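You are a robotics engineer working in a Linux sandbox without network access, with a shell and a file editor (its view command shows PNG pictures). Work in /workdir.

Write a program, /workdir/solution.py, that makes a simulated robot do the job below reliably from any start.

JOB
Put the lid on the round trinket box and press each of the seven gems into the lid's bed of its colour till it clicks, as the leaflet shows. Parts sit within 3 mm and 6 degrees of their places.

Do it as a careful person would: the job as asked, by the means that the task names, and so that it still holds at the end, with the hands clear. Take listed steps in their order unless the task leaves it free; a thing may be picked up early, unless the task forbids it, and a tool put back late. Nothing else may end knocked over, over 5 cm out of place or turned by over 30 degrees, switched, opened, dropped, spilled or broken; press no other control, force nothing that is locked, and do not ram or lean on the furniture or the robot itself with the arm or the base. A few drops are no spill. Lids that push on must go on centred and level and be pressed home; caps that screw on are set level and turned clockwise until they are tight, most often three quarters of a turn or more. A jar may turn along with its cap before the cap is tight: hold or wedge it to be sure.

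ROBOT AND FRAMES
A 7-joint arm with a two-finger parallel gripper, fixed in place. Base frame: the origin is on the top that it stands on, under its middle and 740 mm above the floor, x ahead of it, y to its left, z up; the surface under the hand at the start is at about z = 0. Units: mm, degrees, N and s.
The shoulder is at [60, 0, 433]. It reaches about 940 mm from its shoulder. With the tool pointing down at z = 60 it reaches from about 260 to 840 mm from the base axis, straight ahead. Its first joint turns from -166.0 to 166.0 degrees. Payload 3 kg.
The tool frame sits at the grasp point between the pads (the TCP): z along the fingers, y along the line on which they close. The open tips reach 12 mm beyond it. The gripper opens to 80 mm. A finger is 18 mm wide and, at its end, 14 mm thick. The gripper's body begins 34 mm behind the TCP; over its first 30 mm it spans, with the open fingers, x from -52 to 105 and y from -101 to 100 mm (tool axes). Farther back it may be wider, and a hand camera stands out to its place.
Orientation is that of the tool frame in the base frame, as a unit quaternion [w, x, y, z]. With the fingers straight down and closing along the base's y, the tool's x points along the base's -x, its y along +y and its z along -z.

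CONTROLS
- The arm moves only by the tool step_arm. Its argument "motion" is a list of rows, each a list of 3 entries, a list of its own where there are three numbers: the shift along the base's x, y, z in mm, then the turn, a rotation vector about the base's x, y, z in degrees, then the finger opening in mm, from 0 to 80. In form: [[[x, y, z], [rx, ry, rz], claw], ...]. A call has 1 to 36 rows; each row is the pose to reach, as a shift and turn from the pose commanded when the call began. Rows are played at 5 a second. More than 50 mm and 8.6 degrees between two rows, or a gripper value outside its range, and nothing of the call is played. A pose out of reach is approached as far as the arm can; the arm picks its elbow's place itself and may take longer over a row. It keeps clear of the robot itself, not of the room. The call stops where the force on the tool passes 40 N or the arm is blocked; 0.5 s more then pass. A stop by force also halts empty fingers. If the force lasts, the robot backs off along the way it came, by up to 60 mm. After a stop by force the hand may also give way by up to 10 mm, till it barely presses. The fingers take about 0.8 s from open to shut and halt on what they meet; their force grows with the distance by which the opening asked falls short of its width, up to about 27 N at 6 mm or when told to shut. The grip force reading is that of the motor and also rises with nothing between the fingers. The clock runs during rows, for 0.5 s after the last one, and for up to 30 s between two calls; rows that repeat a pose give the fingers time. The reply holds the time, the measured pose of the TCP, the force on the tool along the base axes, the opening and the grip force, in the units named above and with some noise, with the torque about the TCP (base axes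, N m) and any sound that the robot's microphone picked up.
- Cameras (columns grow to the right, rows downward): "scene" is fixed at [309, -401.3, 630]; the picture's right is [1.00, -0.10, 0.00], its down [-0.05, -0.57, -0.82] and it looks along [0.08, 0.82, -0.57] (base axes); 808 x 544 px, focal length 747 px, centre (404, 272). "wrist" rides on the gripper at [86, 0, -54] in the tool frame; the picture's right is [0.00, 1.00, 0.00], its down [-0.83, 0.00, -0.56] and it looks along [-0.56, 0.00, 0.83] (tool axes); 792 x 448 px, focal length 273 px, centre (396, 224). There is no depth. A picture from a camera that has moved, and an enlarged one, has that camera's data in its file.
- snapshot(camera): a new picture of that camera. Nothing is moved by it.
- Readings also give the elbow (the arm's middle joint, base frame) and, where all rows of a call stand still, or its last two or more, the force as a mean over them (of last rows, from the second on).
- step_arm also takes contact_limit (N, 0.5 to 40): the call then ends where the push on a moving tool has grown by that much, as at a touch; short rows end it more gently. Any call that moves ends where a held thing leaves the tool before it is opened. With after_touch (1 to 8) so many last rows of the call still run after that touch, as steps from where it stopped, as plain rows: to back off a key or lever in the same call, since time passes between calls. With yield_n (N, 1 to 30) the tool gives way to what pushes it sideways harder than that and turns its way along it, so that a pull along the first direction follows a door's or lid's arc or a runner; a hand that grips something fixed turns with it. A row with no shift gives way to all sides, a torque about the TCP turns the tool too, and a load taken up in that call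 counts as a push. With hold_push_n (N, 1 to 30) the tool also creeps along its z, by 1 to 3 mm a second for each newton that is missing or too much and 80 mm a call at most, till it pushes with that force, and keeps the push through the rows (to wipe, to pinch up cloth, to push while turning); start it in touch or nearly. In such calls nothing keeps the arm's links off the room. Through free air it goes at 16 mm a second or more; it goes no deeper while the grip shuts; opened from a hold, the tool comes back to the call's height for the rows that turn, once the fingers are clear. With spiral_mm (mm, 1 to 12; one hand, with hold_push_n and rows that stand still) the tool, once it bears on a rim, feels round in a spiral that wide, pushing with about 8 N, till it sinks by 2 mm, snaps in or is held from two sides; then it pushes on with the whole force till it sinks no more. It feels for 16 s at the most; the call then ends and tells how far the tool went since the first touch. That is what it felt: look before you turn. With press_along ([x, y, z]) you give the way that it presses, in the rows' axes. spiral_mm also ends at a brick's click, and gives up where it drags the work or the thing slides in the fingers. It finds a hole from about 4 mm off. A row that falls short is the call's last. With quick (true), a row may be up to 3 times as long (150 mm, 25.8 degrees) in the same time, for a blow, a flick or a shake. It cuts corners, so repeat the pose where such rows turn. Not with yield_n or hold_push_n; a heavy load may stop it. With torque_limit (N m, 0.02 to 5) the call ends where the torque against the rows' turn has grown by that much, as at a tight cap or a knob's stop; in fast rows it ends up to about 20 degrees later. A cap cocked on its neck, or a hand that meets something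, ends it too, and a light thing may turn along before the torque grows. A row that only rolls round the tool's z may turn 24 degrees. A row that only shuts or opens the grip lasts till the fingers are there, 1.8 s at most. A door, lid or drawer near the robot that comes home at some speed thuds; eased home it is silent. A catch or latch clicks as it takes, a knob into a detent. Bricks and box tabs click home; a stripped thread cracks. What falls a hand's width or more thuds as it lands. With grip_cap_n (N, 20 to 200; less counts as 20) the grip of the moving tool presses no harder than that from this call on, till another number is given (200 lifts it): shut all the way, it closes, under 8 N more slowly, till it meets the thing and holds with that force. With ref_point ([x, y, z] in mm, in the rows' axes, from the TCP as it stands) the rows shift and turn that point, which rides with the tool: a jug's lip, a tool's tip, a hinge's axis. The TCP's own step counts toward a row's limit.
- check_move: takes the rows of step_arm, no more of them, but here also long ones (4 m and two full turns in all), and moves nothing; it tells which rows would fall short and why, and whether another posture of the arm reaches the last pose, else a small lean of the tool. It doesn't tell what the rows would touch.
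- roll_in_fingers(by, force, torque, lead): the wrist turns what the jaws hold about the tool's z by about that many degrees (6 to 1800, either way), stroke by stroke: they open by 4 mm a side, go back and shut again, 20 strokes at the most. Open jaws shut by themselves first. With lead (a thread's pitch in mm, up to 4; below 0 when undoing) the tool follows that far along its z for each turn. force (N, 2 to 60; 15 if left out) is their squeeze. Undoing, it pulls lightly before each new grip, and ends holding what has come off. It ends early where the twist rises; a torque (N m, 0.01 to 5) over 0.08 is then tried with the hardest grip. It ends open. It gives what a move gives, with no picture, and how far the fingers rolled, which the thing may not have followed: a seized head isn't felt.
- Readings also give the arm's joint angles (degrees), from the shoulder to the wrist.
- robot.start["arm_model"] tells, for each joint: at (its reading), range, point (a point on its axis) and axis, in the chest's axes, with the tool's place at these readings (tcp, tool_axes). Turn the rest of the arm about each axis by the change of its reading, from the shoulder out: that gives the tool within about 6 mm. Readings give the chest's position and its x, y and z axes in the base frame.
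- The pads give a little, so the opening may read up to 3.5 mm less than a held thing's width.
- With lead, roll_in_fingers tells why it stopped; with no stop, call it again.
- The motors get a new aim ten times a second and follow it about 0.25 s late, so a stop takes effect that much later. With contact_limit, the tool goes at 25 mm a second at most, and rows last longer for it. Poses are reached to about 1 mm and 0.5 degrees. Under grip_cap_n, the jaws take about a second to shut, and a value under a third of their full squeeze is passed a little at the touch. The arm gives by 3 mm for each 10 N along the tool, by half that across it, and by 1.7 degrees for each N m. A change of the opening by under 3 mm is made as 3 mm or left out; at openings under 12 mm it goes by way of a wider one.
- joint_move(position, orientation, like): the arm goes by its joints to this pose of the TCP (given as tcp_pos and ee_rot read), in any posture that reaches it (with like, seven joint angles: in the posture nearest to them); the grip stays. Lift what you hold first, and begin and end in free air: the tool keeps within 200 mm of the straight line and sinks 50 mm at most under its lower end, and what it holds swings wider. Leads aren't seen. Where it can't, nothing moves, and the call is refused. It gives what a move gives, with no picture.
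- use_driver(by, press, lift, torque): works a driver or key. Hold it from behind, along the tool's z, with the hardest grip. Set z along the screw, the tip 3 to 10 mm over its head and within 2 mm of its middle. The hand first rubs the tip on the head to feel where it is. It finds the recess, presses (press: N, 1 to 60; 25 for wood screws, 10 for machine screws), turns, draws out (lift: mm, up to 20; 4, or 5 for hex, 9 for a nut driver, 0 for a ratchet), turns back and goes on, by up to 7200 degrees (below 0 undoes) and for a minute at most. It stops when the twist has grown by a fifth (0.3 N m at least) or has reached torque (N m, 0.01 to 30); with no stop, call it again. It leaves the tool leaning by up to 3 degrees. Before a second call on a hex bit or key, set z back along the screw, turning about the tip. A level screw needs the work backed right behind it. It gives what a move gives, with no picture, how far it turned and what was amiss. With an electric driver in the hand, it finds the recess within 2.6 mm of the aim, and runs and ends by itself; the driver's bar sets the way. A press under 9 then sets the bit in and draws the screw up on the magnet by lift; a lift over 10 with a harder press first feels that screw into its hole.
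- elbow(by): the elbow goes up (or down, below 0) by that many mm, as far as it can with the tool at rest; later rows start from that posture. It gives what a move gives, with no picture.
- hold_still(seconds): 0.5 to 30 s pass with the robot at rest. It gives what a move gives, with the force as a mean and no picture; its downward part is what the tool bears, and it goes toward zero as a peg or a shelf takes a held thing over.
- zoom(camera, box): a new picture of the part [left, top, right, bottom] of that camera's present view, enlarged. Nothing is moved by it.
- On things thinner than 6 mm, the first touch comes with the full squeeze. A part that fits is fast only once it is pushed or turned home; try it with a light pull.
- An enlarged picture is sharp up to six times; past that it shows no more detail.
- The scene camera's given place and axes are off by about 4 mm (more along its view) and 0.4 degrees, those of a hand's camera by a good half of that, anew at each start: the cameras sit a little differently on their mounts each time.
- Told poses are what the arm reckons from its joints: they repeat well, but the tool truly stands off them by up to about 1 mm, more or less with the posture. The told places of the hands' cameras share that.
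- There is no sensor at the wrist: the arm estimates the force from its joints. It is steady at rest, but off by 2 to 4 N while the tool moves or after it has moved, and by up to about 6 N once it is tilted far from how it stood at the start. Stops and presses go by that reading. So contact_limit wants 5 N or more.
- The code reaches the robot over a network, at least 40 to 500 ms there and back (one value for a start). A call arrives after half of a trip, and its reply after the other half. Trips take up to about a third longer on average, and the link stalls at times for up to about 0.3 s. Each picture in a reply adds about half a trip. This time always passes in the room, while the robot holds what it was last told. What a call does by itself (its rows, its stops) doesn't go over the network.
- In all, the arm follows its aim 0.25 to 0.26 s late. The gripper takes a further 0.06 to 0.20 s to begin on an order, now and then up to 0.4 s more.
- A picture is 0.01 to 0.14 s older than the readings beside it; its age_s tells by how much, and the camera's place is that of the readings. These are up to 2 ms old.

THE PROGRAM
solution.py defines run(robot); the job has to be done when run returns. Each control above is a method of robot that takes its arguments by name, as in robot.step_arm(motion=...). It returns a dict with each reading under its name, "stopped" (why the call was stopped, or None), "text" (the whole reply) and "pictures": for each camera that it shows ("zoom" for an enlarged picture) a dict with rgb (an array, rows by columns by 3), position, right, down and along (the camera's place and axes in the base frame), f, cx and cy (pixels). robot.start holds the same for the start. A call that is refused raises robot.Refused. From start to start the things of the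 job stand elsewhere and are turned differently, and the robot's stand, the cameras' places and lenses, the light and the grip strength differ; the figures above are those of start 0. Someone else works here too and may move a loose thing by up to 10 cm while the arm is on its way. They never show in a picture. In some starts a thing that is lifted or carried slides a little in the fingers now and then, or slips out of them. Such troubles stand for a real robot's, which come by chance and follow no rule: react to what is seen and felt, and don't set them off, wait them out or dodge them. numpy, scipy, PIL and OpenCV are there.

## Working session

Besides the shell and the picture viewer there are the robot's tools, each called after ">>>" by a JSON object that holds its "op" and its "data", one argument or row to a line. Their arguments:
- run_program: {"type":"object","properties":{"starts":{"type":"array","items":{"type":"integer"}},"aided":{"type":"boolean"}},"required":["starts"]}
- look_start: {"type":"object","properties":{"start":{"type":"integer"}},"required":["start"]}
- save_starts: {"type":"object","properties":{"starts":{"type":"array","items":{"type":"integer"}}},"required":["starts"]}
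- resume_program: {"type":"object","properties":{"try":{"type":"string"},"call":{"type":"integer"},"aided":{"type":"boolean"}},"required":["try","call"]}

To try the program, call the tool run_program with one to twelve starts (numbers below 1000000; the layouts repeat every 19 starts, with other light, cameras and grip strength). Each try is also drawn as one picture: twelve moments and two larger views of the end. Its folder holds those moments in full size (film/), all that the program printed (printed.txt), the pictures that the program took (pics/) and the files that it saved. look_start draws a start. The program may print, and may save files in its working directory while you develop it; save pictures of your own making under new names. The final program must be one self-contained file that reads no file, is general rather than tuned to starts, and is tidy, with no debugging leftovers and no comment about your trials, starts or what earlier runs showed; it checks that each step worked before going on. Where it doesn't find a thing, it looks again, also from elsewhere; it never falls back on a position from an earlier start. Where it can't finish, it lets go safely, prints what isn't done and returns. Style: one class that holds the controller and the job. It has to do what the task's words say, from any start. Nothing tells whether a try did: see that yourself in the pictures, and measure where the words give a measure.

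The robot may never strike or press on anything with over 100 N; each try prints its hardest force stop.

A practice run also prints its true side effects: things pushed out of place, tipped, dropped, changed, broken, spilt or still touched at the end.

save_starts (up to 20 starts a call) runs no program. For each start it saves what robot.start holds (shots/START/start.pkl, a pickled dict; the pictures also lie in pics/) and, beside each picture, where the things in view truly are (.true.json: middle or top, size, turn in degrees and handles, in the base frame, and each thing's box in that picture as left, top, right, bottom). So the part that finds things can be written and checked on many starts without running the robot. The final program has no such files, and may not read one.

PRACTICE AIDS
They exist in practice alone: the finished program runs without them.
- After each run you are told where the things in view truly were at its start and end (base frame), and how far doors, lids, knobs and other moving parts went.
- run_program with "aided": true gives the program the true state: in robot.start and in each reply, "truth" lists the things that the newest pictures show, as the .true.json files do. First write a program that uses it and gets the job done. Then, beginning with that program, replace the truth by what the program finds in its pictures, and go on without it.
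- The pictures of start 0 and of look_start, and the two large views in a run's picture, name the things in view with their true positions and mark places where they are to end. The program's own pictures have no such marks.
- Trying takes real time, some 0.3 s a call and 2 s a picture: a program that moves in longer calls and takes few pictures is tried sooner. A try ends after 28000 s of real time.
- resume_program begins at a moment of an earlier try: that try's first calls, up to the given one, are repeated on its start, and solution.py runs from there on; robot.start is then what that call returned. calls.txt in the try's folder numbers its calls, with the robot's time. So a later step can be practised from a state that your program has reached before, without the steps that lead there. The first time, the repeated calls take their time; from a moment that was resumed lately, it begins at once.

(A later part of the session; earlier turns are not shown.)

>>> {"op": "run_program", "data": {
  "starts": [12,46,310,121,339,303],
  "aided": true
}}

```text
start 12: the program ran to its end; ended at 61 s after 31 calls; force stops 0; side effects: none; picture: runs/043_start12/film.png
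truly, at the start (base frame, mm): round trinket box middle [448.0, 182.0, 25.0], turned 3.0 degrees; trinket box lid middle [223.0, 141.0, 26.0], turned 18.0 degrees; red teardrop gem middle [691.0, 61.0, 14.0], turned -20.0 degrees; orange teardrop gem middle [603.0, 103.0, 14.0], turned -177.0 degrees; yellow teardrop gem middle [632.0, 236.0, 14.0], turned -14.0 degrees; green teardrop gem middle [644.0, 188.0, 14.0], turned -12.0 degrees; blue teardrop gem middle [622.0, 51.0, 8.0], turned 114.0 degrees; purple teardrop gem middle [586.0, 166.0, 14.0], turned -158.0 degrees; round pink gem middle [733.0, 110.0, 11.0], turned 85.0 degrees
truly, at the end (base frame, mm): round trinket box middle [448.0, 182.0, 25.0], turned 3.0 degrees; trinket box lid middle [223.0, 141.0, 26.0], turned 18.0 degrees; red teardrop gem middle [691.0, 61.0, 14.0], turned -20.0 degrees; orange teardrop gem middle [603.0, 103.0, 14.0], turned -177.0 degrees; yellow teardrop gem middle [632.0, 236.0, 14.0], turned -14.0 degrees; green teardrop gem middle [644.0, 188.0, 14.0], turned -12.0 degrees; blue teardrop gem middle [622.0, 51.0, 8.0], turned 114.0 degrees; purple teardrop gem middle [586.0, 166.0, 14.0], turned -158.0 degrees; round pink gem middle [733.0, 110.0, 11.0], turned 85.0 degrees; lid board middle [223.0, 141.0, 3.0], turned 18.0 degrees; jewelled box leaflet middle [450.0, 407.0, 133.0], turned -4.0 degrees
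True 28.7 True True box [448.  182.1] lid [223.1 141.3] row [643. 148.] 0.0 leaflet [449. 384. 133.] -2.8 2

start 46: the program ran to its end; ended at 59 s after 31 calls; force stops 0; side effects: none; picture: runs/043_start46/film.png
truly, at the start (base frame, mm): round trinket box middle [360.0, -263.0, 25.0], turned -43.0 degrees; trinket box lid middle [202.0, -133.0, 26.0], turned -49.0 degrees; red teardrop gem middle [544.0, -376.0, 14.0], turned 0.0 degrees; orange teardrop gem middle [463.0, -413.0, 14.0], turned -37.0 degrees; yellow teardrop gem middle [485.0, -507.0, 14.0], turned 49.0 degrees; green teardrop gem middle [607.0, -396.0, 11.0], turned -24.0 degrees; blue teardrop gem middle [500.0, -403.0, 14.0], turned -45.0 degrees; purple teardrop gem middle [538.0, -438.0, 14.0], turned 165.0 degrees; round pink gem middle [426.0, -445.0, 14.0], turned -115.0 degrees; lid board middle [202.0, -133.0, 3.0], turned -49.0 degrees
truly, at the end (base frame, mm): round trinket box middle [360.0, -263.0, 25.0], turned -43.0 degrees; trinket box lid middle [202.0, -133.0, 26.0], turned -49.0 degrees; red teardrop gem middle [544.0, -376.0, 14.0], turned 0.0 degrees; orange teardrop gem middle [463.0, -413.0, 14.0], turned -37.0 degrees; yellow teardrop gem middle [485.0, -507.0, 14.0], turned 49.0 degrees; green teardrop gem middle [607.0, -396.0, 11.0], turned -24.0 degrees; blue teardrop gem middle [500.0, -403.0, 14.0], turned -45.0 degrees; purple teardrop gem middle [538.0, -438.0, 14.0], turned 165.0 degrees; round pink gem middle [426.0, -445.0, 14.0], turned -115.0 degrees; lid board middle [202.0, -133.0, 3.0], turned -49.0 degrees; jewelled box leaflet middle [572.0, -133.0, 133.0], turned -52.0 degrees; gem board middle [491.0, -421.0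, 3.0], turned -45.0 degrees
True 27.0 True True box [ 360.  -262.8] lid [ 202.8 -132.8] row [ 490. -419.] -45.1 leaflet [ 557. -143.  133.] -51.2 2

start 310: the program ran to its end; ended at 98 s after 37 calls; force stops 1, the hardest at 40 N; side effects: none; picture: runs/043_start310/film.png
truly, at the start (base frame, mm): round trinket box middle [505.0, 90.0, 25.0], turned 0.0 degrees; trinket box lid middle [303.0, 105.0, 26.0], turned -9.0 degrees; red teardrop gem middle [741.0, 9.0, 14.0], turned 51.0 degrees; orange teardrop gem middle [644.0, 100.0, 14.0], turned 60.0 degrees; yellow teardrop gem middle [767.0, 96.0, 14.0], turned -75.0 degrees; green teardrop gem middle [656.0, 196.0, 12.0], turned 158.0 degrees; blue teardrop gem middle [760.0, 143.0, 14.0], turned -50.0 degrees; purple teardrop gem middle [753.0, 211.0, 6.0], turned -11.0 degrees; round pink gem middle [606.0, 166.0, 10.0], turned -112.0 degrees; jewelled box leaflet middle [461.0, 347.0, 133.0], turned -2.0 degrees; lid board middle [303.0, 105.0, 3.0], turned -9.0 degrees
truly, at the end (base frame, mm): round trinket box middle [505.0, 90.0, 25.0], turned 0.0 degrees; trinket box lid middle [303.0, 105.0, 26.0], turned -9.0 degrees; red teardrop gem middle [741.0, 9.0, 14.0], turned 51.0 degrees; orange teardrop gem middle [644.0, 100.0, 14.0], turned 60.0 degrees; yellow teardrop gem middle [767.0, 96.0, 14.0], turned -75.0 degrees; green teardrop gem middle [656.0, 196.0, 12.0], turned 158.0 degrees; blue teardrop gem middle [760.0, 143.0, 14.0], turned -50.0 degrees; purple teardrop gem middle [753.0, 211.0, 6.0], turned -11.0 degrees; round pink gem middle [606.0, 166.0, 10.0], turned -112.0 degrees; lid board middle [303.0, 105.0, 3.0], turned -9.0 degrees; jewelled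 box leaflet middle [461.0, 347.0, 133.0], turned -2.0 degrees; gem board middle [695.0, 100.0, 3.0], turned 0.0 degrees
solution.py:936: RuntimeWarning: All-NaN slice encountered
  self.cast += np.nanmedian([self.sample(view, self.tones(view), grey)[0, :, 1:] for view in views], (0, 1))
True 70.2 True True box [505.2  90.1] lid [302.8 105.1] row [699.  99.] -0.4 leaflet [462. 330. 133.] -1.5 2

start 121: the program ran to its end; ended at 59 s after 28 calls; force stops 2, the hardest at 54 N; side effects: none; picture: runs/043_start121/film.png
truly, at the start (base frame, mm): round trinket box middle [90.0, -505.0, 25.0], turned -90.0 degrees; trinket box lid middle [87.0, -295.0, 26.0], turned -93.0 degrees; red teardrop gem middle [196.0, -683.0, 12.0], turned -103.0 degrees; orange teardrop gem middle [61.0, -656.0, 14.0], turned -133.0 degrees; yellow teardrop gem middle [112.0, -774.0, 14.0], turned -6.0 degrees; green teardrop gem middle [42.0, -733.0, 14.0], turned 131.0 degrees; blue teardrop gem middle [155.0, -644.0, 14.0], turned -79.0 degrees; purple teardrop gem middle [185.0, -765.0, 14.0], turned -44.0 degrees; round pink gem middle [1.0, -744.0, 8.0], turned 63.0 degrees; jewelled box leaflet middle [348.0, -509.0, 133.0], turned -94.0 degrees
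truly, at the end (base frame, mm): round trinket box middle [90.0, -505.0, 25.0], turned -90.0 degrees; trinket box lid middle [87.0, -295.0, 26.0], turned -93.0 degrees; red teardrop gem middle [196.0, -683.0, 12.0], turned -103.0 degrees; orange teardrop gem middle [61.0, -656.0, 14.0], turned -133.0 degrees; yellow teardrop gem middle [112.0, -774.0, 14.0], turned -6.0 degrees; green teardrop gem middle [42.0, -733.0, 14.0], turned 131.0 degrees; blue teardrop gem middle [155.0, -644.0, 14.0], turned -79.0 degrees; purple teardrop gem middle [185.0, -765.0, 14.0], turned -44.0 degrees; round pink gem middle [1.0, -744.0, 8.0], turned 63.0 degrees; lid board middle [87.0, -295.0, 3.0], turned -93.0 degrees; jewelled box leaflet middle [348.0, -509.0, 133.0], turned -94.0 degrees; gem board middle [100.0, -695.0, 3.0], turned -90.0 degrees
True 36.3 True True box [  90.4 -505. ] lid [  86.9 -295.3] row [ 101. -695.] -89.8 leaflet [ 330. -508.  133.] -93.3 2

start 339: the program ran to its end; ended at 42 s after 21 calls; force stops 0; side effects: none; picture: runs/043_start339/film.png
truly, at the start (base frame, mm): round trinket box middle [190.0, -405.0, 25.0], turned -90.0 degrees; trinket box lid middle [200.0, -174.0, 26.0], turned -101.0 degrees; red teardrop gem middle [63.0, -686.0, 8.0], turned 143.0 degrees; orange teardrop gem middle [226.0, -595.0, 14.0], turned 156.0 degrees; yellow teardrop gem middle [169.0, -605.0, 14.0], turned -7.0 degrees; green teardrop gem middle [296.0, -542.0, 12.0], turned 53.0 degrees; blue teardrop gem middle [147.0, -641.0, 14.0], turned 92.0 degrees; purple teardrop gem middle [252.0, -674.0, 14.0], turned -58.0 degrees; round pink gem middle [299.0, -610.0, 10.0], turned -17.0 degrees
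truly, at the end (base frame, mm): round trinket box middle [190.0, -405.0, 25.0], turned -90.0 degrees; trinket box lid middle [200.0, -174.0, 26.0], turned -101.0 degrees; red teardrop gem middle [63.0, -686.0, 8.0], turned 143.0 degrees; orange teardrop gem middle [226.0, -595.0, 14.0], turned 156.0 degrees; yellow teardrop gem middle [169.0, -605.0, 14.0], turned -7.0 degrees; green teardrop gem middle [296.0, -542.0, 12.0], turned 53.0 degrees; blue teardrop gem middle [147.0, -641.0, 14.0], turned 92.0 degrees; purple teardrop gem middle [252.0, -674.0, 14.0], turned -58.0 degrees; round pink gem middle [299.0, -610.0, 10.0], turned -17.0 degrees; lid board middle [200.0, -174.0, 3.0], turned -101.0 degrees; jewelled box leaflet middle [467.0, -441.0, 133.0], turned -90.0 degrees; gem board middle [200.0, -595.0, 3.0], turned -90.0 degrees
True 11.0 True True box [ 189.8 -405. ] lid [ 199.8 -174.2] row [ 202. -595.] -90.0 leaflet [ 455. -442.  133.] -88.6 2

start 303: the program ran to its end; ended at 80 s after 34 calls; force stops 0; side effects: none; picture: runs/043_start303/film.png
truly, at the start (base frame, mm): round trinket box middle [223.0, 491.0, 25.0], turned 45.0 degrees; trinket box lid middle [46.0, 336.0, 26.0], turned 47.0 degrees; red teardrop gem middle [234.0, 611.0, 7.0], turned -18.0 degrees; orange teardrop gem middle [332.0, 582.0, 14.0], turned 128.0 degrees; yellow teardrop gem middle [419.0, 660.0, 14.0], turned -148.0 degrees; green teardrop gem middle [422.0, 600.0, 14.0], turned -142.0 degrees; blue teardrop gem middle [291.0, 612.0, 14.0], turned 179.0 degrees; purple teardrop gem middle [277.0, 716.0, 8.0], turned -150.0 degrees; round pink gem middle [383.0, 679.0, 14.0], turned 131.0 degrees
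truly, at the end (base frame, mm): round trinket box middle [223.0, 491.0, 25.0], turned 45.0 degrees; trinket box lid middle [46.0, 336.0, 26.0], turned 47.0 degrees; red teardrop gem middle [234.0, 611.0, 7.0], turned -18.0 degrees; orange teardrop gem middle [332.0, 582.0, 14.0], turned 128.0 degrees; yellow teardrop gem middle [419.0, 660.0, 14.0], turned -148.0 degrees; green teardrop gem middle [422.0, 600.0, 14.0], turned -142.0 degrees; blue teardrop gem middle [291.0, 612.0, 14.0], turned 179.0 degrees; purple teardrop gem middle [277.0, 716.0, 8.0], turned -150.0 degrees; round pink gem middle [383.0, 679.0, 14.0], turned 131.0 degrees; lid board middle [46.0, 336.0, 3.0], turned 47.0 degrees; jewelled box leaflet middle [61.0, 714.0, 133.0], turned 38.0 degrees
True 48.3 True True box [221.8 490.9] lid [ 45.7 335.3] row [351. 631.] 44.9 leaflet [ 71. 703. 133.] 37.5 2
```

```bash
cd /workdir && ls runs | tail -20 && cat dev/p4_survey.py
```

```text
039_start206
039_start208
040_start212
040_start213
040_start214
040_start215
040_start216
040_start217
040_start218
040_start219
040_start220
040_start221
040_start222
040_start223
043_start12
043_start121
043_start303
043_start310
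043_start339
043_start46

    # ---------------------------------------------------------------- finding the things

    def read_overviews(self, pictures, middle):
        """Find the box, the lid, the boards and the leaflet in pictures from high up; False if one does not show."""
        self.balance_white([self.view_of(picture) for picture in pictures])
        views = [self.view_of(picture) for picture in pictures]
        box, box_score = self.search("box", views, middle, 330, 5, [0])
        lid_level = box[:3, 3] + UP * (BOARD[2] + LID_HEIGHT)
        lid, lid_score = self.search("lid", views, lid_level, 350, 7, np.arange(0, 360, 12))
        boards = []
        for _ in range(2):
            taken = [board[:3, 3] for board, _ in boards]
            boards.append(self.search("board", views, box[:3, 3], 330, 7, np.arange(0, 180, 5), taken))
        boards.sort(key=lambda found: -np.linalg.norm((found[0] - lid)[:2, 3]))
        self.note('overview', round(box_score, 2), round(lid_score, 2), [round(b[1], 2) for b in boards], self.cast)
        if min(box_score, lid_score, boards[0][1]) < 0.65:
            return False
        grey = apply(boards[0][0], grid(*[np.linspace(-70, 70, 15)] * 2, [BOARD[2]]))[None]
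        self.cast += np.nanmedian([self.sample(view, self.tones(view), grey)[0, :, 1:] for view in views], (0, 1))
        self.overviews = [self.view_of(picture) for picture in pictures]
        leaflet, _ = self.search("leaflet", self.overviews, box[:3, 3], 300, 12, np.arange(0, 360, 4))
        leaflet, leaflet_score = self.polish("leaflet", self.overviews, leaflet, [80, 5, 0, 0, 0, 2])
        self.note('leaflet', round(leaflet_score, 2), leaflet[:2, 3].round(), round(bearing(leaflet[:3, 0])), self.cast.round(2))
        if leaflet_score < 0.65:
            return False
        self.box, self.lid, self.leaflet = box, lid, leaflet
        self.boards = [board for board, score in boards if score > 0.6]
        square = bearing(self.boards[0][:3, 0])
        square += 90 * np.round(wrap(bearing(leaflet[:3, 0]) - square) / 90)
        self.row = level_pose(*self.boards[0][:3, 3], square)
        return True

    def first_guess(self):
        """Azimuth and radius of the place that the scene camera faces, if within reach, else of one by the hand."""
        scene = self.told_camera(self.robot.start["pictures"]["scene"])
        offset = (scene[:3, 3] - scene[:3, 2] * scene[2, 3] / min(scene[2, 2], -0.01) - SHOULDER)[:2]
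        if np.linalg.norm(offset) < 900:
            return bearing(offset), np.clip(np.linalg.norm(offset), 400, 600)
        return bearing(self.tool[:3, 3] - SHOULDER), 450.0

    def find_workplace(self):
        """Look down from high up on the likeliest place, then on places to both sides, never behind the robot."""
        first, reach = self.first_guess()
        self.move(shifted(self.tool, UP * max(0, 400 - self.tool[2, 3])), 40)
        for forward, radius in ((0, reach), (25, 450), (-25, 450), (55, 450), (-55, 450), (10, 400), (-10, 520)):
            azimuth = np.clip(first - forward * np.copysign(1, first), -110, 110)
            middle = SHOULDER * [1, 1, 0] + heading(azimuth) * radius
            pictures = []
            for side in (270, 100):
                self.travel(pose(middle + UP * 420, tool_axes(azimuth + side, 15)))
                pictures.append(self.robot.snapshot(camera="wrist")["pictures"]["wrist"])
            if self.read_overviews(pictures, middle):
                return True
        return False

    def measure_box(self, views):
        """Fit the box's rim in views from all round, which also tells how the camera sits on the hand."""
        rows, offsets = [0.05 * np.eye(5)], [np.zeros(5)]
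        for view in views:
            guess, _ = self.search("box", [view], self.box[:3, 3], 20, 2, [0])
            seen, share = max((self.fit(box_edges, guess, [view], reach, [10, 10, 10, 0.1, 0.1, 0.1])
                               for reach in (3, 5)), key=lambda f: f[1])
            rows.append(share ** 4 * np.c_[np.eye(3, 2), -view["camera"][:3, :3]])
            offsets.append(share ** 4 * (seen - self.box)[:3, 3])
        step = np.linalg.lstsq(np.vstack(rows), np.concatenate(offsets), rcond=None)[0]
        before, self.mount_error = self.mount_error, self.mount_error @ pose(step[2:])
        views = [dict(view, camera=view["camera"] @ pose(step[2:])) for view in views]
        box, share = self.fit(box_edges, shifted(self.box, np.r_[step[:2], 0]), views, 3.0,
                              [10, 10, 0.3, 0.1, 0.1, 0.1], calibrate=True)
        self.note('measure_box', round(share, 2), box[:3, 3].round(1), self.mount_error[:3, 3].round(1))
        if share > 0.8:
            self.box = box
        else:
            self.mount_error = before
        return share > 0.8

    def locate_box(self):
        """Measure the open box; look for it from higher up if it has moved."""
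        for attempt in range(4):
            if attempt:
                views = self.looks(self.box[:3, 3] + UP * BOX_HEIGHT, 170, 370, [(110, 70), (270, 70)])
                self.box = self.search("box", views, self.box[:3, 3], 160, 4, [0])[0] if views else self.box
            views = self.looks(self.box[:3, 3] + UP * BOX_HEIGHT, 72, 230, [(110, 62), (190, 62), (270, 62), (340, 62)])
            if len(views) > 2 and self.measure_box(views):
                return True
        return False

    def lid_edges(self, eye):
        return lid_edges(eye, self.seated)

    def lid_is_on(self):
        return (self.lid is not None and abs(self.lid[2, 3] - LID_SEATED) < 2.0
                and angle_between(self.lid[:3, 2], UP) < 2.0)

    def locate_lid(self):
        """Measure the lid from all round, however it lies; look for it from higher up if it has moved."""
        last = self.lid
        afield = apply(self.row, [(-390, -10, 0), (-200, -170, 0), (0, -100, 0)])
        for middle in [None, last[:3, 3], self.box[:3, 3], *afield]:
            if middle is not None:
                views = self.looks(middle, 170, 370, [(110, 70), (270, 70)])
                found = [self.search("lid", views, middle * [1, 1, 0] + UP * z, 160, 6, np.arange(0, 360, 10))
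                         for z in (LID_HEIGHT + 3, 42, LID_SEATED + 3) if views]
                self.lid = max(found + [(last, 0.45)], key=lambda f: f[1])[0]
            views = self.looks(self.lid[:3, 3], 72, 230, [(110, 62), (290, 62)] + [(200, 62)] * (middle is not None))
            for spread in (None, [8, 8, 8, 6, 6, 8], [20, 20, 25, 35, 35, 15]) if views else ():
                guess = self.polish("lid", views, self.lid, spread)[0] if spread else self.lid
                lid, share = max((self.fit(self.lid_edges, guess, views, reach, [10, 10, 10, 6, 6, 10], brightness=0.1)
                                  for reach in (2.5, 5)), key=lambda f: f[1])
                self.note('locate_lid', spread, round(share, 2), guess[:3, 3].round(1), lid[:3, 3].round(1), round(angle_between(lid[:3, 2], UP), 1))
                if share > 0.55:
                    self.lid = lid
                    self.box = pose(lid[:3, 3] * [1, 1, 0]) if self.lid_is_on() else self.box
                    return True
        self.lid = last
        return False

    def middle_of(self, colour):
        return apply(self.gems[colour], shape_of(colour)["middle"])

    def missing(self):
        return [colour for colour in ORDER if colour not in self.gems and colour not in self.seated]

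    def examine(self, places):
        """Look closely at the gems at the places; one whose stone is hidden is taken for a missing one."""
        self.unknown, hidden = list(places), []
        while self.unknown and len(self.missing()) > len(hidden):
            views = self.looks(self.unknown[0], 25, 160, [(115, 56), (225, 40), (335, 56)])
            colour, frame, share = self.recognise_gem(views, self.unknown.pop(0))
            if share > 0.55 and colour is None:
                hidden.append(frame)
            elif share > 0.55 and colour not in self.seated:
                self.gems[colour] = frame
                self.guesses.pop(colour, None)
            elif share > 0.3:
                self.guesses[colour] = frame
        self.gems.update(zip([colour for colour in self.missing() if shape_of(colour) is DROP], hidden))
        self.unknown = []

    def survey(self, middle, radius):
        """Bring the list of loose gems up to date for the part of the table round the middle."""
        views = self.looks(middle, radius, 2.2 * radius, [(110, 68), (190, 72), (280, 68)])
        if len(views) < 2:
            return
        for i, board in enumerate(self.boards):
            if np.linalg.norm((board[:3, 3] - middle)[:2]) < radius - 100:
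                yaws = bearing(board[:3, 0]) + np.arange(-3, 4)
                better, score = self.search("board", views, board[:3, 3], 8, 2, yaws)
                self.boards[i] = better if score > 0.7 else board
        spots = self.gem_spots(views, middle, radius + 30)
        for colour in list(self.gems):
            place = self.middle_of(colour)
            rest = [spot for spot in spots if np.linalg.norm((spot - place)[:2]) > 11]
            if len(rest) == len(spots) and np.linalg.norm((place - middle)[:2]) < radius:
                del self.gems[colour]
            spots = rest
        beds = [apply(self.lid @ BEDS[colour], shape_of(colour)["middle"] + 3 * UP) for colour in self.missing()]
        self.examine(spots + [bed for bed in beds if np.linalg.norm((bed - middle)[:2]) < radius - 40])
```

```bash
cd /workdir && for s in 310 121; do echo == $s; ls runs/043_start$s; cat runs/043_start$s/printed.txt | head -40; head -60 runs/043_start$s/log.txt; done
```

```text
== 310
calls.txt
film
film.png
log.txt
notes.txt
pics
printed.txt
solution.py
solution.py:936: RuntimeWarning: All-NaN slice encountered
  self.cast += np.nanmedian([self.sample(view, self.tones(view), grey)[0, :, 1:] for view in views], (0, 1))
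True 70.2 True True box [505.2  90.1] lid [302.8 105.1] row [699.  99.] -0.4 leaflet [462. 330. 133.] -1.5 2
   TRUTH round trinket box [505.0, 90.0, 25.0] 0.0 0
   TRUTH trinket box lid [303.0, 105.0, 26.0] -9.0 0
   TRUTH red teardrop gem [741.0, 9.0, 14.0] 51.0 0
   TRUTH orange teardrop gem [644.0, 100.0, 14.0] 60.0 0
   TRUTH yellow teardrop gem [767.0, 96.0, 14.0] -75.0 0
   TRUTH green teardrop gem [656.0, 196.0, 12.0] 158.0 23
   TRUTH blue teardrop gem [760.0, 143.0, 14.0] -50.0 0
   TRUTH purple teardrop gem [753.0, 211.0, 6.0] -11.0 90
   TRUTH round pink gem [606.0, 166.0, 10.0] -112.0 29
   TRUTH jewelled box leaflet [461.0, 347.0, 133.0] -2.0 0
1 1.3 step_arm {'motion': (3, [0.0, 0.0, 52.0], [0.0, 0.0, -0.0], 80.0)} -> [261.1, 346.3, 400.1] pol [60, 400, -105, 0, 0] q [58, -24, 2, 148, 1, 56, 59] w 80.0 F [-0.1, -1.7, -0.5]   
2 6.3 step_arm {'motion': (21, [23.0, 39.0, 20.0], [-17.0, 3.0, 136.0], 80.0)} -> [284.6, 385.5, 419.5] pol [60, 446, 32, -7, -12] q [73, -16, -8, 138, -18, 60, -62] w 80.0 F [0.6, -1.2, 0.2]   
3 8.1 step_arm {'motion': (4, [2.0, 4.0, 0.0], [-4.0, 1.0, 13.0], 80.0)} -> [285.9, 389.0, 419.9] pol [60, 450, 45, -8, -13] q [78, -15, -12, 137, -21, 62, -73] w 80.0 F [0.7, -1.3, -0.6]   
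4 snapshot
5 13.6 step_arm {'motion': (21, [0.0, 0.0, 0.0], [8.0, 4.0, -143.0], 80.0)} -> [286.7, 389.4, 419.7] pol [60, 451, -98, 3, 10] q [62, -14, -6, 136, 10, 62, 45] w 80.0 F [0.4, -0.4, -0.1]   
6 15.7 step_arm {'motion': (6, [0.0, 0.0, 0.0], [-4.0, 6.0, -27.0], 80.0)} -> [286.6, 389.4, 419.9] pol [60, 451, -125, 5, 14] q [59, -14, -4, 135, 15, 64, 68] w 80.0 F [0.2, -1.1, 1.0]   
7 snapshot
8 24.3 step_arm {'motion': (21, [138.0, -125.0, 0.0], [0.0, -2.0, 139.0], 80.0)} -> [424.7, 264.2, 419.9] pol [36, 450, 38, -12, -8] q [64, -16, -22, 136, -22, 63, -65] w 80.0 F [0.4, -1.0, -0.1]   
9 25.7 step_arm {'motion': (3, [5.0, -7.0, 0.0], [-2.0, 0.0, 6.0], 80.0)} -> [430.0, 257.2, 420.1] pol [35, 451, 45, -12, -8] q [64, -16, -22, 137, -24, 63, -71] w 80.0 F [1.0, -1.3, 0.3]   
10 snapshot
11 31.2 step_arm {'motion': (21, [-0.0, -0.0, -0.0], [9.0, 0.0, -143.0], 80.0)} -> [429.6, 256.4, 419.3] pol [35, 450, -98, 7, 8] q [48, -15, -16, 136, 7, 61, 47] w 80.0 F [1.3, -0.4, 0.2]   
12 33.2 step_arm {'motion': (6, [-0.0, -0.0, -0.0], [-1.0, 7.0, -27.0], 80.0)} -> [429.1, 256.6, 419.5] pol [35, 450, -125, 11, 11] q [44, -14, -14, 136, 13, 63, 70] w 80.0 F [0.9, -0.8, 0.4]   
13 snapshot
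14 42.4 step_arm {'motion': (21, [-198.0, 159.0, 0.0], [3.0, -24.0, 144.0], 80.0)} -> [231.1, 416.1, 419.8] pol [68, 450, -13, 3, -6] q [74, -19, -4, 142, -8, 52, -26] w 80.0 F [2.0, -0.8, -0.3]   
15 45.9 step_arm {'motion': (13, [-131.0, 32.0, 0.0], [-17.0, -8.0, 74.0], 80.0)} -> [100.3, 448.1, 420.8] pol [85, 450, 45, -1, -15] q [89, -15, 1, 137, -17, 60, -76] w 80.0 F [2.1, -1.9, 0.2]   
16 snapshot
17 51.4 step_arm {'motion': (21, [0.0, 0.0, -1.0], [6.0, 7.0, -143.0], 80.0)} -> [101.0, 448.2, 420.4] pol [85, 450, -98, -1, 10] q [77, -14, 4, 136, 12, 62, 43] w 80.0 F [0.5, -0.5, -0.9]   
18 53.5 step_arm {'motion': (6, [0.0, 0.0, -0.0], [-6.0, 4.0, -27.0], 80.0)} -> [101.3, 447.7, 420.6] pol [85, 450, -124, 1, 14] q [73, -15, 6, 137, 18, 61, 65] w 80.0 F [1.6, 0.8, -0.5] stopped in row 6: the force on the tool passed its limit at   
19 snapshot
20 61.1 step_arm {'motion': (18, [407.0, -410.0, -1.0], [-2.0, -1.0, 90.0], 80.0)} -> [506.7, 37.0, 420.4] pol [5, 448, 45, -15, -2] q [48, -20, -35, 137, -29, 64, -67] w 80.0 F [1.2, -0.2, 0.0]   
21 62.7 elbow {'by': 200} -> [507.3, 36.8, 420.1] pol [5, 449, 45, -15, -2] q [27, -16, -16, 138, -22, 61, -72] w 80.0 F [1.2, -0.8, 0.4]  REACH 
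22 snapshot
23 68.2 step_arm {'motion': (21, [1.0, 1.0, -0.0], [9.0, -4.0, -143.0], 80.0)} -> [508.1, 38.1, 420.2] pol [5, 450, -98, 10, 3] q [11, -15, -10, 136, 9, 61, 46] w 80.0 F [1.1, -0.7, -0.1]   
24 70.2 step_arm {'motion': (6, [0.0, 0.0, -0.0], [3.0, 7.0, -27.0], 80.0)} -> [509.0, 37.9, 420.0] pol [5, 451, -125, 15, 4] q [8, -14, -9, 135, 14, 63, 69] w 80.0 F [1.2, -1.5, -0.8]   
25 snapshot
   TRUTH gem board [695.0, 100.0, 3.0] 0.0 0
   TRUTH lid board [303.0, 105.0, 3.0] -9.0 0
26 78.2 step_arm {'motion': (15, [10.0, 95.0, -220.0], [-13.0, -9.0, 41.0], 80.0)} -> [518.4, 133.6, 200.2] pol [16, 477, -95, 0, 0] q [16, 13, 1, 142, -1, 24, 50] w 80.0 F [0.3, -1.4, 0.9]   
27 zoom
28 81.5 step_arm {'motion': (10, [-35.0, -53.0, -0.0], [-0.0, 0.0, 55.0], 80.0)} -> [483.5, 80.6, 199.8] pol [11, 431, -34, 0, 0] q [3, 8, 7, 150, -3, 22, -8] w 80.0 F [1.2, -0.3, 0.5]   
29 zoom
30 85.7 step_arm {'motion': (14, [25.0, -13.0, 0.0], [0.0, 0.0, 80.0], 80.0)} -> [509.2, 68.5, 200.0] pol [9, 454, 47, 0, 0] q [-9, 11, 16, 146, -8, 23, -86] w 80.0 F [0.1, -0.7, 1.6]   
31 zoom
32 88.8 step_arm {'motion': (9, [30.0, 53.0, -0.0], [0.0, -0.0, 45.0], 80.0)} -> [538.5, 121.0, 200.0] pol [14, 494, 87, 0, 0] q [-9, 17, 21, 138, -13, 27, -123] w 80.0 F [0.1, -1.9, 0.1]   
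33 zoom
34 93.2 step_arm {'motion': (13, [-150.0, -11.0, -27.0], [-0.0, 0.0, -64.0], 80.0)} -> [388.0, 109.9, 173.8] pol [19, 346, 19, 0, 0] q [-3, 4, 19, 165, -7, 11, -60] w 80.0 F [0.2, -0.5, 0.4]   
35 zoom
36 97.4 step_arm {'motion': (14, [-71.0, 76.0, -0.0], [-0.0, -0.0, -80.0], 80.0)} -> [316.3, 185.7, 172.8] pol [36, 317, -78, 0, 0] q [16, 1, 19, 170, -5, 9, 37] w 80.0 F [1.2, -1.9, 0.9]   
37 zoom
== 121
calls.txt
film
film.png
log.txt
notes.txt
pics
printed.txt
solution.py
True 36.3 True True box [  90.4 -505. ] lid [  86.9 -295.3] row [ 101. -695.] -89.8 leaflet [ 330. -508.  133.] -93.3 2
   TRUTH round trinket box [90.0, -505.0, 25.0] -90.0 0
   TRUTH trinket box lid [87.0, -295.0, 26.0] -93.0 0
   TRUTH red teardrop gem [196.0, -683.0, 12.0] -103.0 24
   TRUTH orange teardrop gem [61.0, -656.0, 14.0] -133.0 0
   TRUTH yellow teardrop gem [112.0, -774.0, 14.0] -6.0 0
   TRUTH green teardrop gem [42.0, -733.0, 14.0] 131.0 0
   TRUTH blue teardrop gem [155.0, -644.0, 14.0] -79.0 0
   TRUTH purple teardrop gem [185.0, -765.0, 14.0] -44.0 0
   TRUTH round pink gem [1.0, -744.0, 8.0] 63.0 0
   TRUTH jewelled box leaflet [348.0, -509.0, 133.0] -94.0 0
1 1.2 step_arm {'motion': (3, [0.0, 0.0, 44.0], [0.0, 0.0, 0.0], 80.0)} -> [393.2, -327.7, 400.2] pol [-45, 467, 0, 0, 0] q [-44, -12, -1, 136, 0, 55, -44] w 80.1 F [-0.3, 0.4, -2.9]   
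2 3.7 step_arm {'motion': (10, [-12.0, 13.0, 20.0], [-6.0, 14.0, 45.0], 80.0)} -> [381.5, -315.6, 419.9] pol [-44, 451, 45, -11, 10] q [-39, -15, 0, 137, -17, 60, -76] w 80.1 F [-0.7, -1.2, -1.4]   
3 snapshot
4 8.6 step_arm {'motion': (21, [-0.0, 0.0, 0.0], [2.0, -9.0, -143.0], 80.0)} -> [381.0, -314.4, 419.7] pol [-44, 449, -98, 9, -6] q [-53, -14, 5, 136, 12, 62, 43] w 80.1 F [-0.9, 0.4, 0.4]   
5 10.4 step_arm {'motion': (6, [-0.0, 0.0, 0.0], [7.0, 2.0, -27.0], 80.0)} -> [381.4, -314.5, 419.9] pol [-44, 450, -125, 12, -8] q [-55, -14, 5, 135, 17, 64, 66] w 80.1 F [-0.5, -0.7, 0.8]   
6 snapshot
7 18.1 step_arm {'motion': (21, [82.0, 115.0, 0.0], [-17.0, -3.0, 141.0], 80.0)} -> [463.1, -199.5, 419.8] pol [-26, 450, -2, -7, 2] q [-33, -17, 8, 139, -5, 56, -39] w 80.1 F [-1.3, -0.1, -2.4]   
8 19.7 step_arm {'motion': (10, [21.0, 50.0, 0.0], [-4.0, 13.0, 53.0], 80.0)} -> [470.1, -182.3, 419.8] pol [-24, 449, 19, -8, 1] q [-29, -17, 7, 140, -7, 56, -58] w 80.1 F [-3.1, 0.5, -0.1] stopped in row 6: the force on the tool passed its limit at   
9 snapshot
10 23.3 step_arm {'motion': (23, [14.0, 32.0, 0.0], [12.0, 6.0, -140.0], 80.0)} -> [471.7, -155.1, 416.0] pol [-21, 440, -68, 5, -3] q [-34, -18, 11, 140, 11, 58, 14] w 80.1 F [-1.4, -0.1, 1.5] stopped in row 15: the force on the tool passed its limit at  
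11 snapshot
12 29.5 step_arm {'motion': (13, [-254.0, -266.0, 4.0], [-3.0, 15.0, 65.0], 80.0)} -> [217.5, -420.7, 421.3] pol [-69, 449, 44, -6, 14] q [-46, -16, -17, 137, -23, 62, -71] w 80.1 F [-0.9, 1.2, -2.2]   
13 snapshot
14 34.4 step_arm {'motion': (21, [0.0, -1.0, 0.0], [-2.0, -10.0, -142.0], 80.0)} -> [218.3, -421.6, 420.6] pol [-69, 450, -98, 6, -9] q [-61, -15, -12, 136, 8, 61, 46] w 80.1 F [-1.4, 0.1, 0.9]   
15 36.3 step_arm {'motion': (7, [0.0, -0.0, -1.0], [7.0, -1.0, -26.0], 80.0)} -> [218.4, -421.9, 419.7] pol [-69, 451, -125, 8, -13] q [-63, -14, -11, 136, 14, 62, 69] w 80.1 F [-2.4, 0.5, -0.4]   
16 snapshot
   TRUTH gem board [100.0, -695.0, 3.0] -90.0 0
   TRUTH lid board [87.0, -295.0, 3.0] -93.0 0
17 43.1 step_arm {'motion': (12, [-86.0, -105.0, -220.0], [-9.0, 12.0, 18.0], 80.0)} -> [131.7, -527.0, 200.1] pol [-82, 532, -94, 0, 0] q [-70, 20, -12, 131, 8, 30, 43] w 80.1 F [-0.8, 2.1, 1.0]   
18 zoom
19 45.8 step_arm {'motion': (10, [-47.0, 43.0, -0.0], [-0.0, 0.0, 55.0], 80.0)} -> [85.4, -483.5, 199.4] pol [-87, 484, -35, 0, 0] q [-81, 14, -5, 140, 3, 25, -12] w 80.1 F [0.2, -1.5, -1.2]   
20 zoom
21 49.3 step_arm {'motion': (14, [-17.0, -23.0, 0.0], [0.0, 0.0, 80.0], 80.0)} -> [68.4, -507.6, 200.1] pol [-89, 508, 47, 0, 0] q [-98, 17, 8, 136, -5, 27, -89] w 80.1 F [1.7, 2.1, -1.1]   
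22 zoom
23 51.8 step_arm {'motion': (9, [48.0, -37.0, -0.0], [0.0, 0.0, 45.0], 80.0)} -> [116.1, -544.8, 200.2] pol [-84, 548, 87, 0, 0] q [-100, 23, 15, 127, -12, 31, -124] w 80.1 F [-1.5, 1.3, -0.7]   
24 zoom
25 54.9 step_arm {'motion': (10, [-42.0, 205.0, -27.0], [-0.0, -0.0, -48.0], 80.0)} -> [74.2, -339.3, 173.0] pol [-88, 340, 43, 0, 0] q [-97, 4, 8, 166, -3, 10, -86] w 80.1 F [-2.3, -0.1, -0.5]   
26 zoom
27 59.2 step_arm {'motion': (18, [87.0, 8.0, 0.0], [0.0, -0.0, -105.0], 80.0)} -> [160.4, -332.3, 173.4] pol [-73, 347, -77, 0, 0] q [-79, 4, 6, 165, -2, 11, 33] w 80.1 F [-1.9, 0.2, -2.2]   
28 zoom
```

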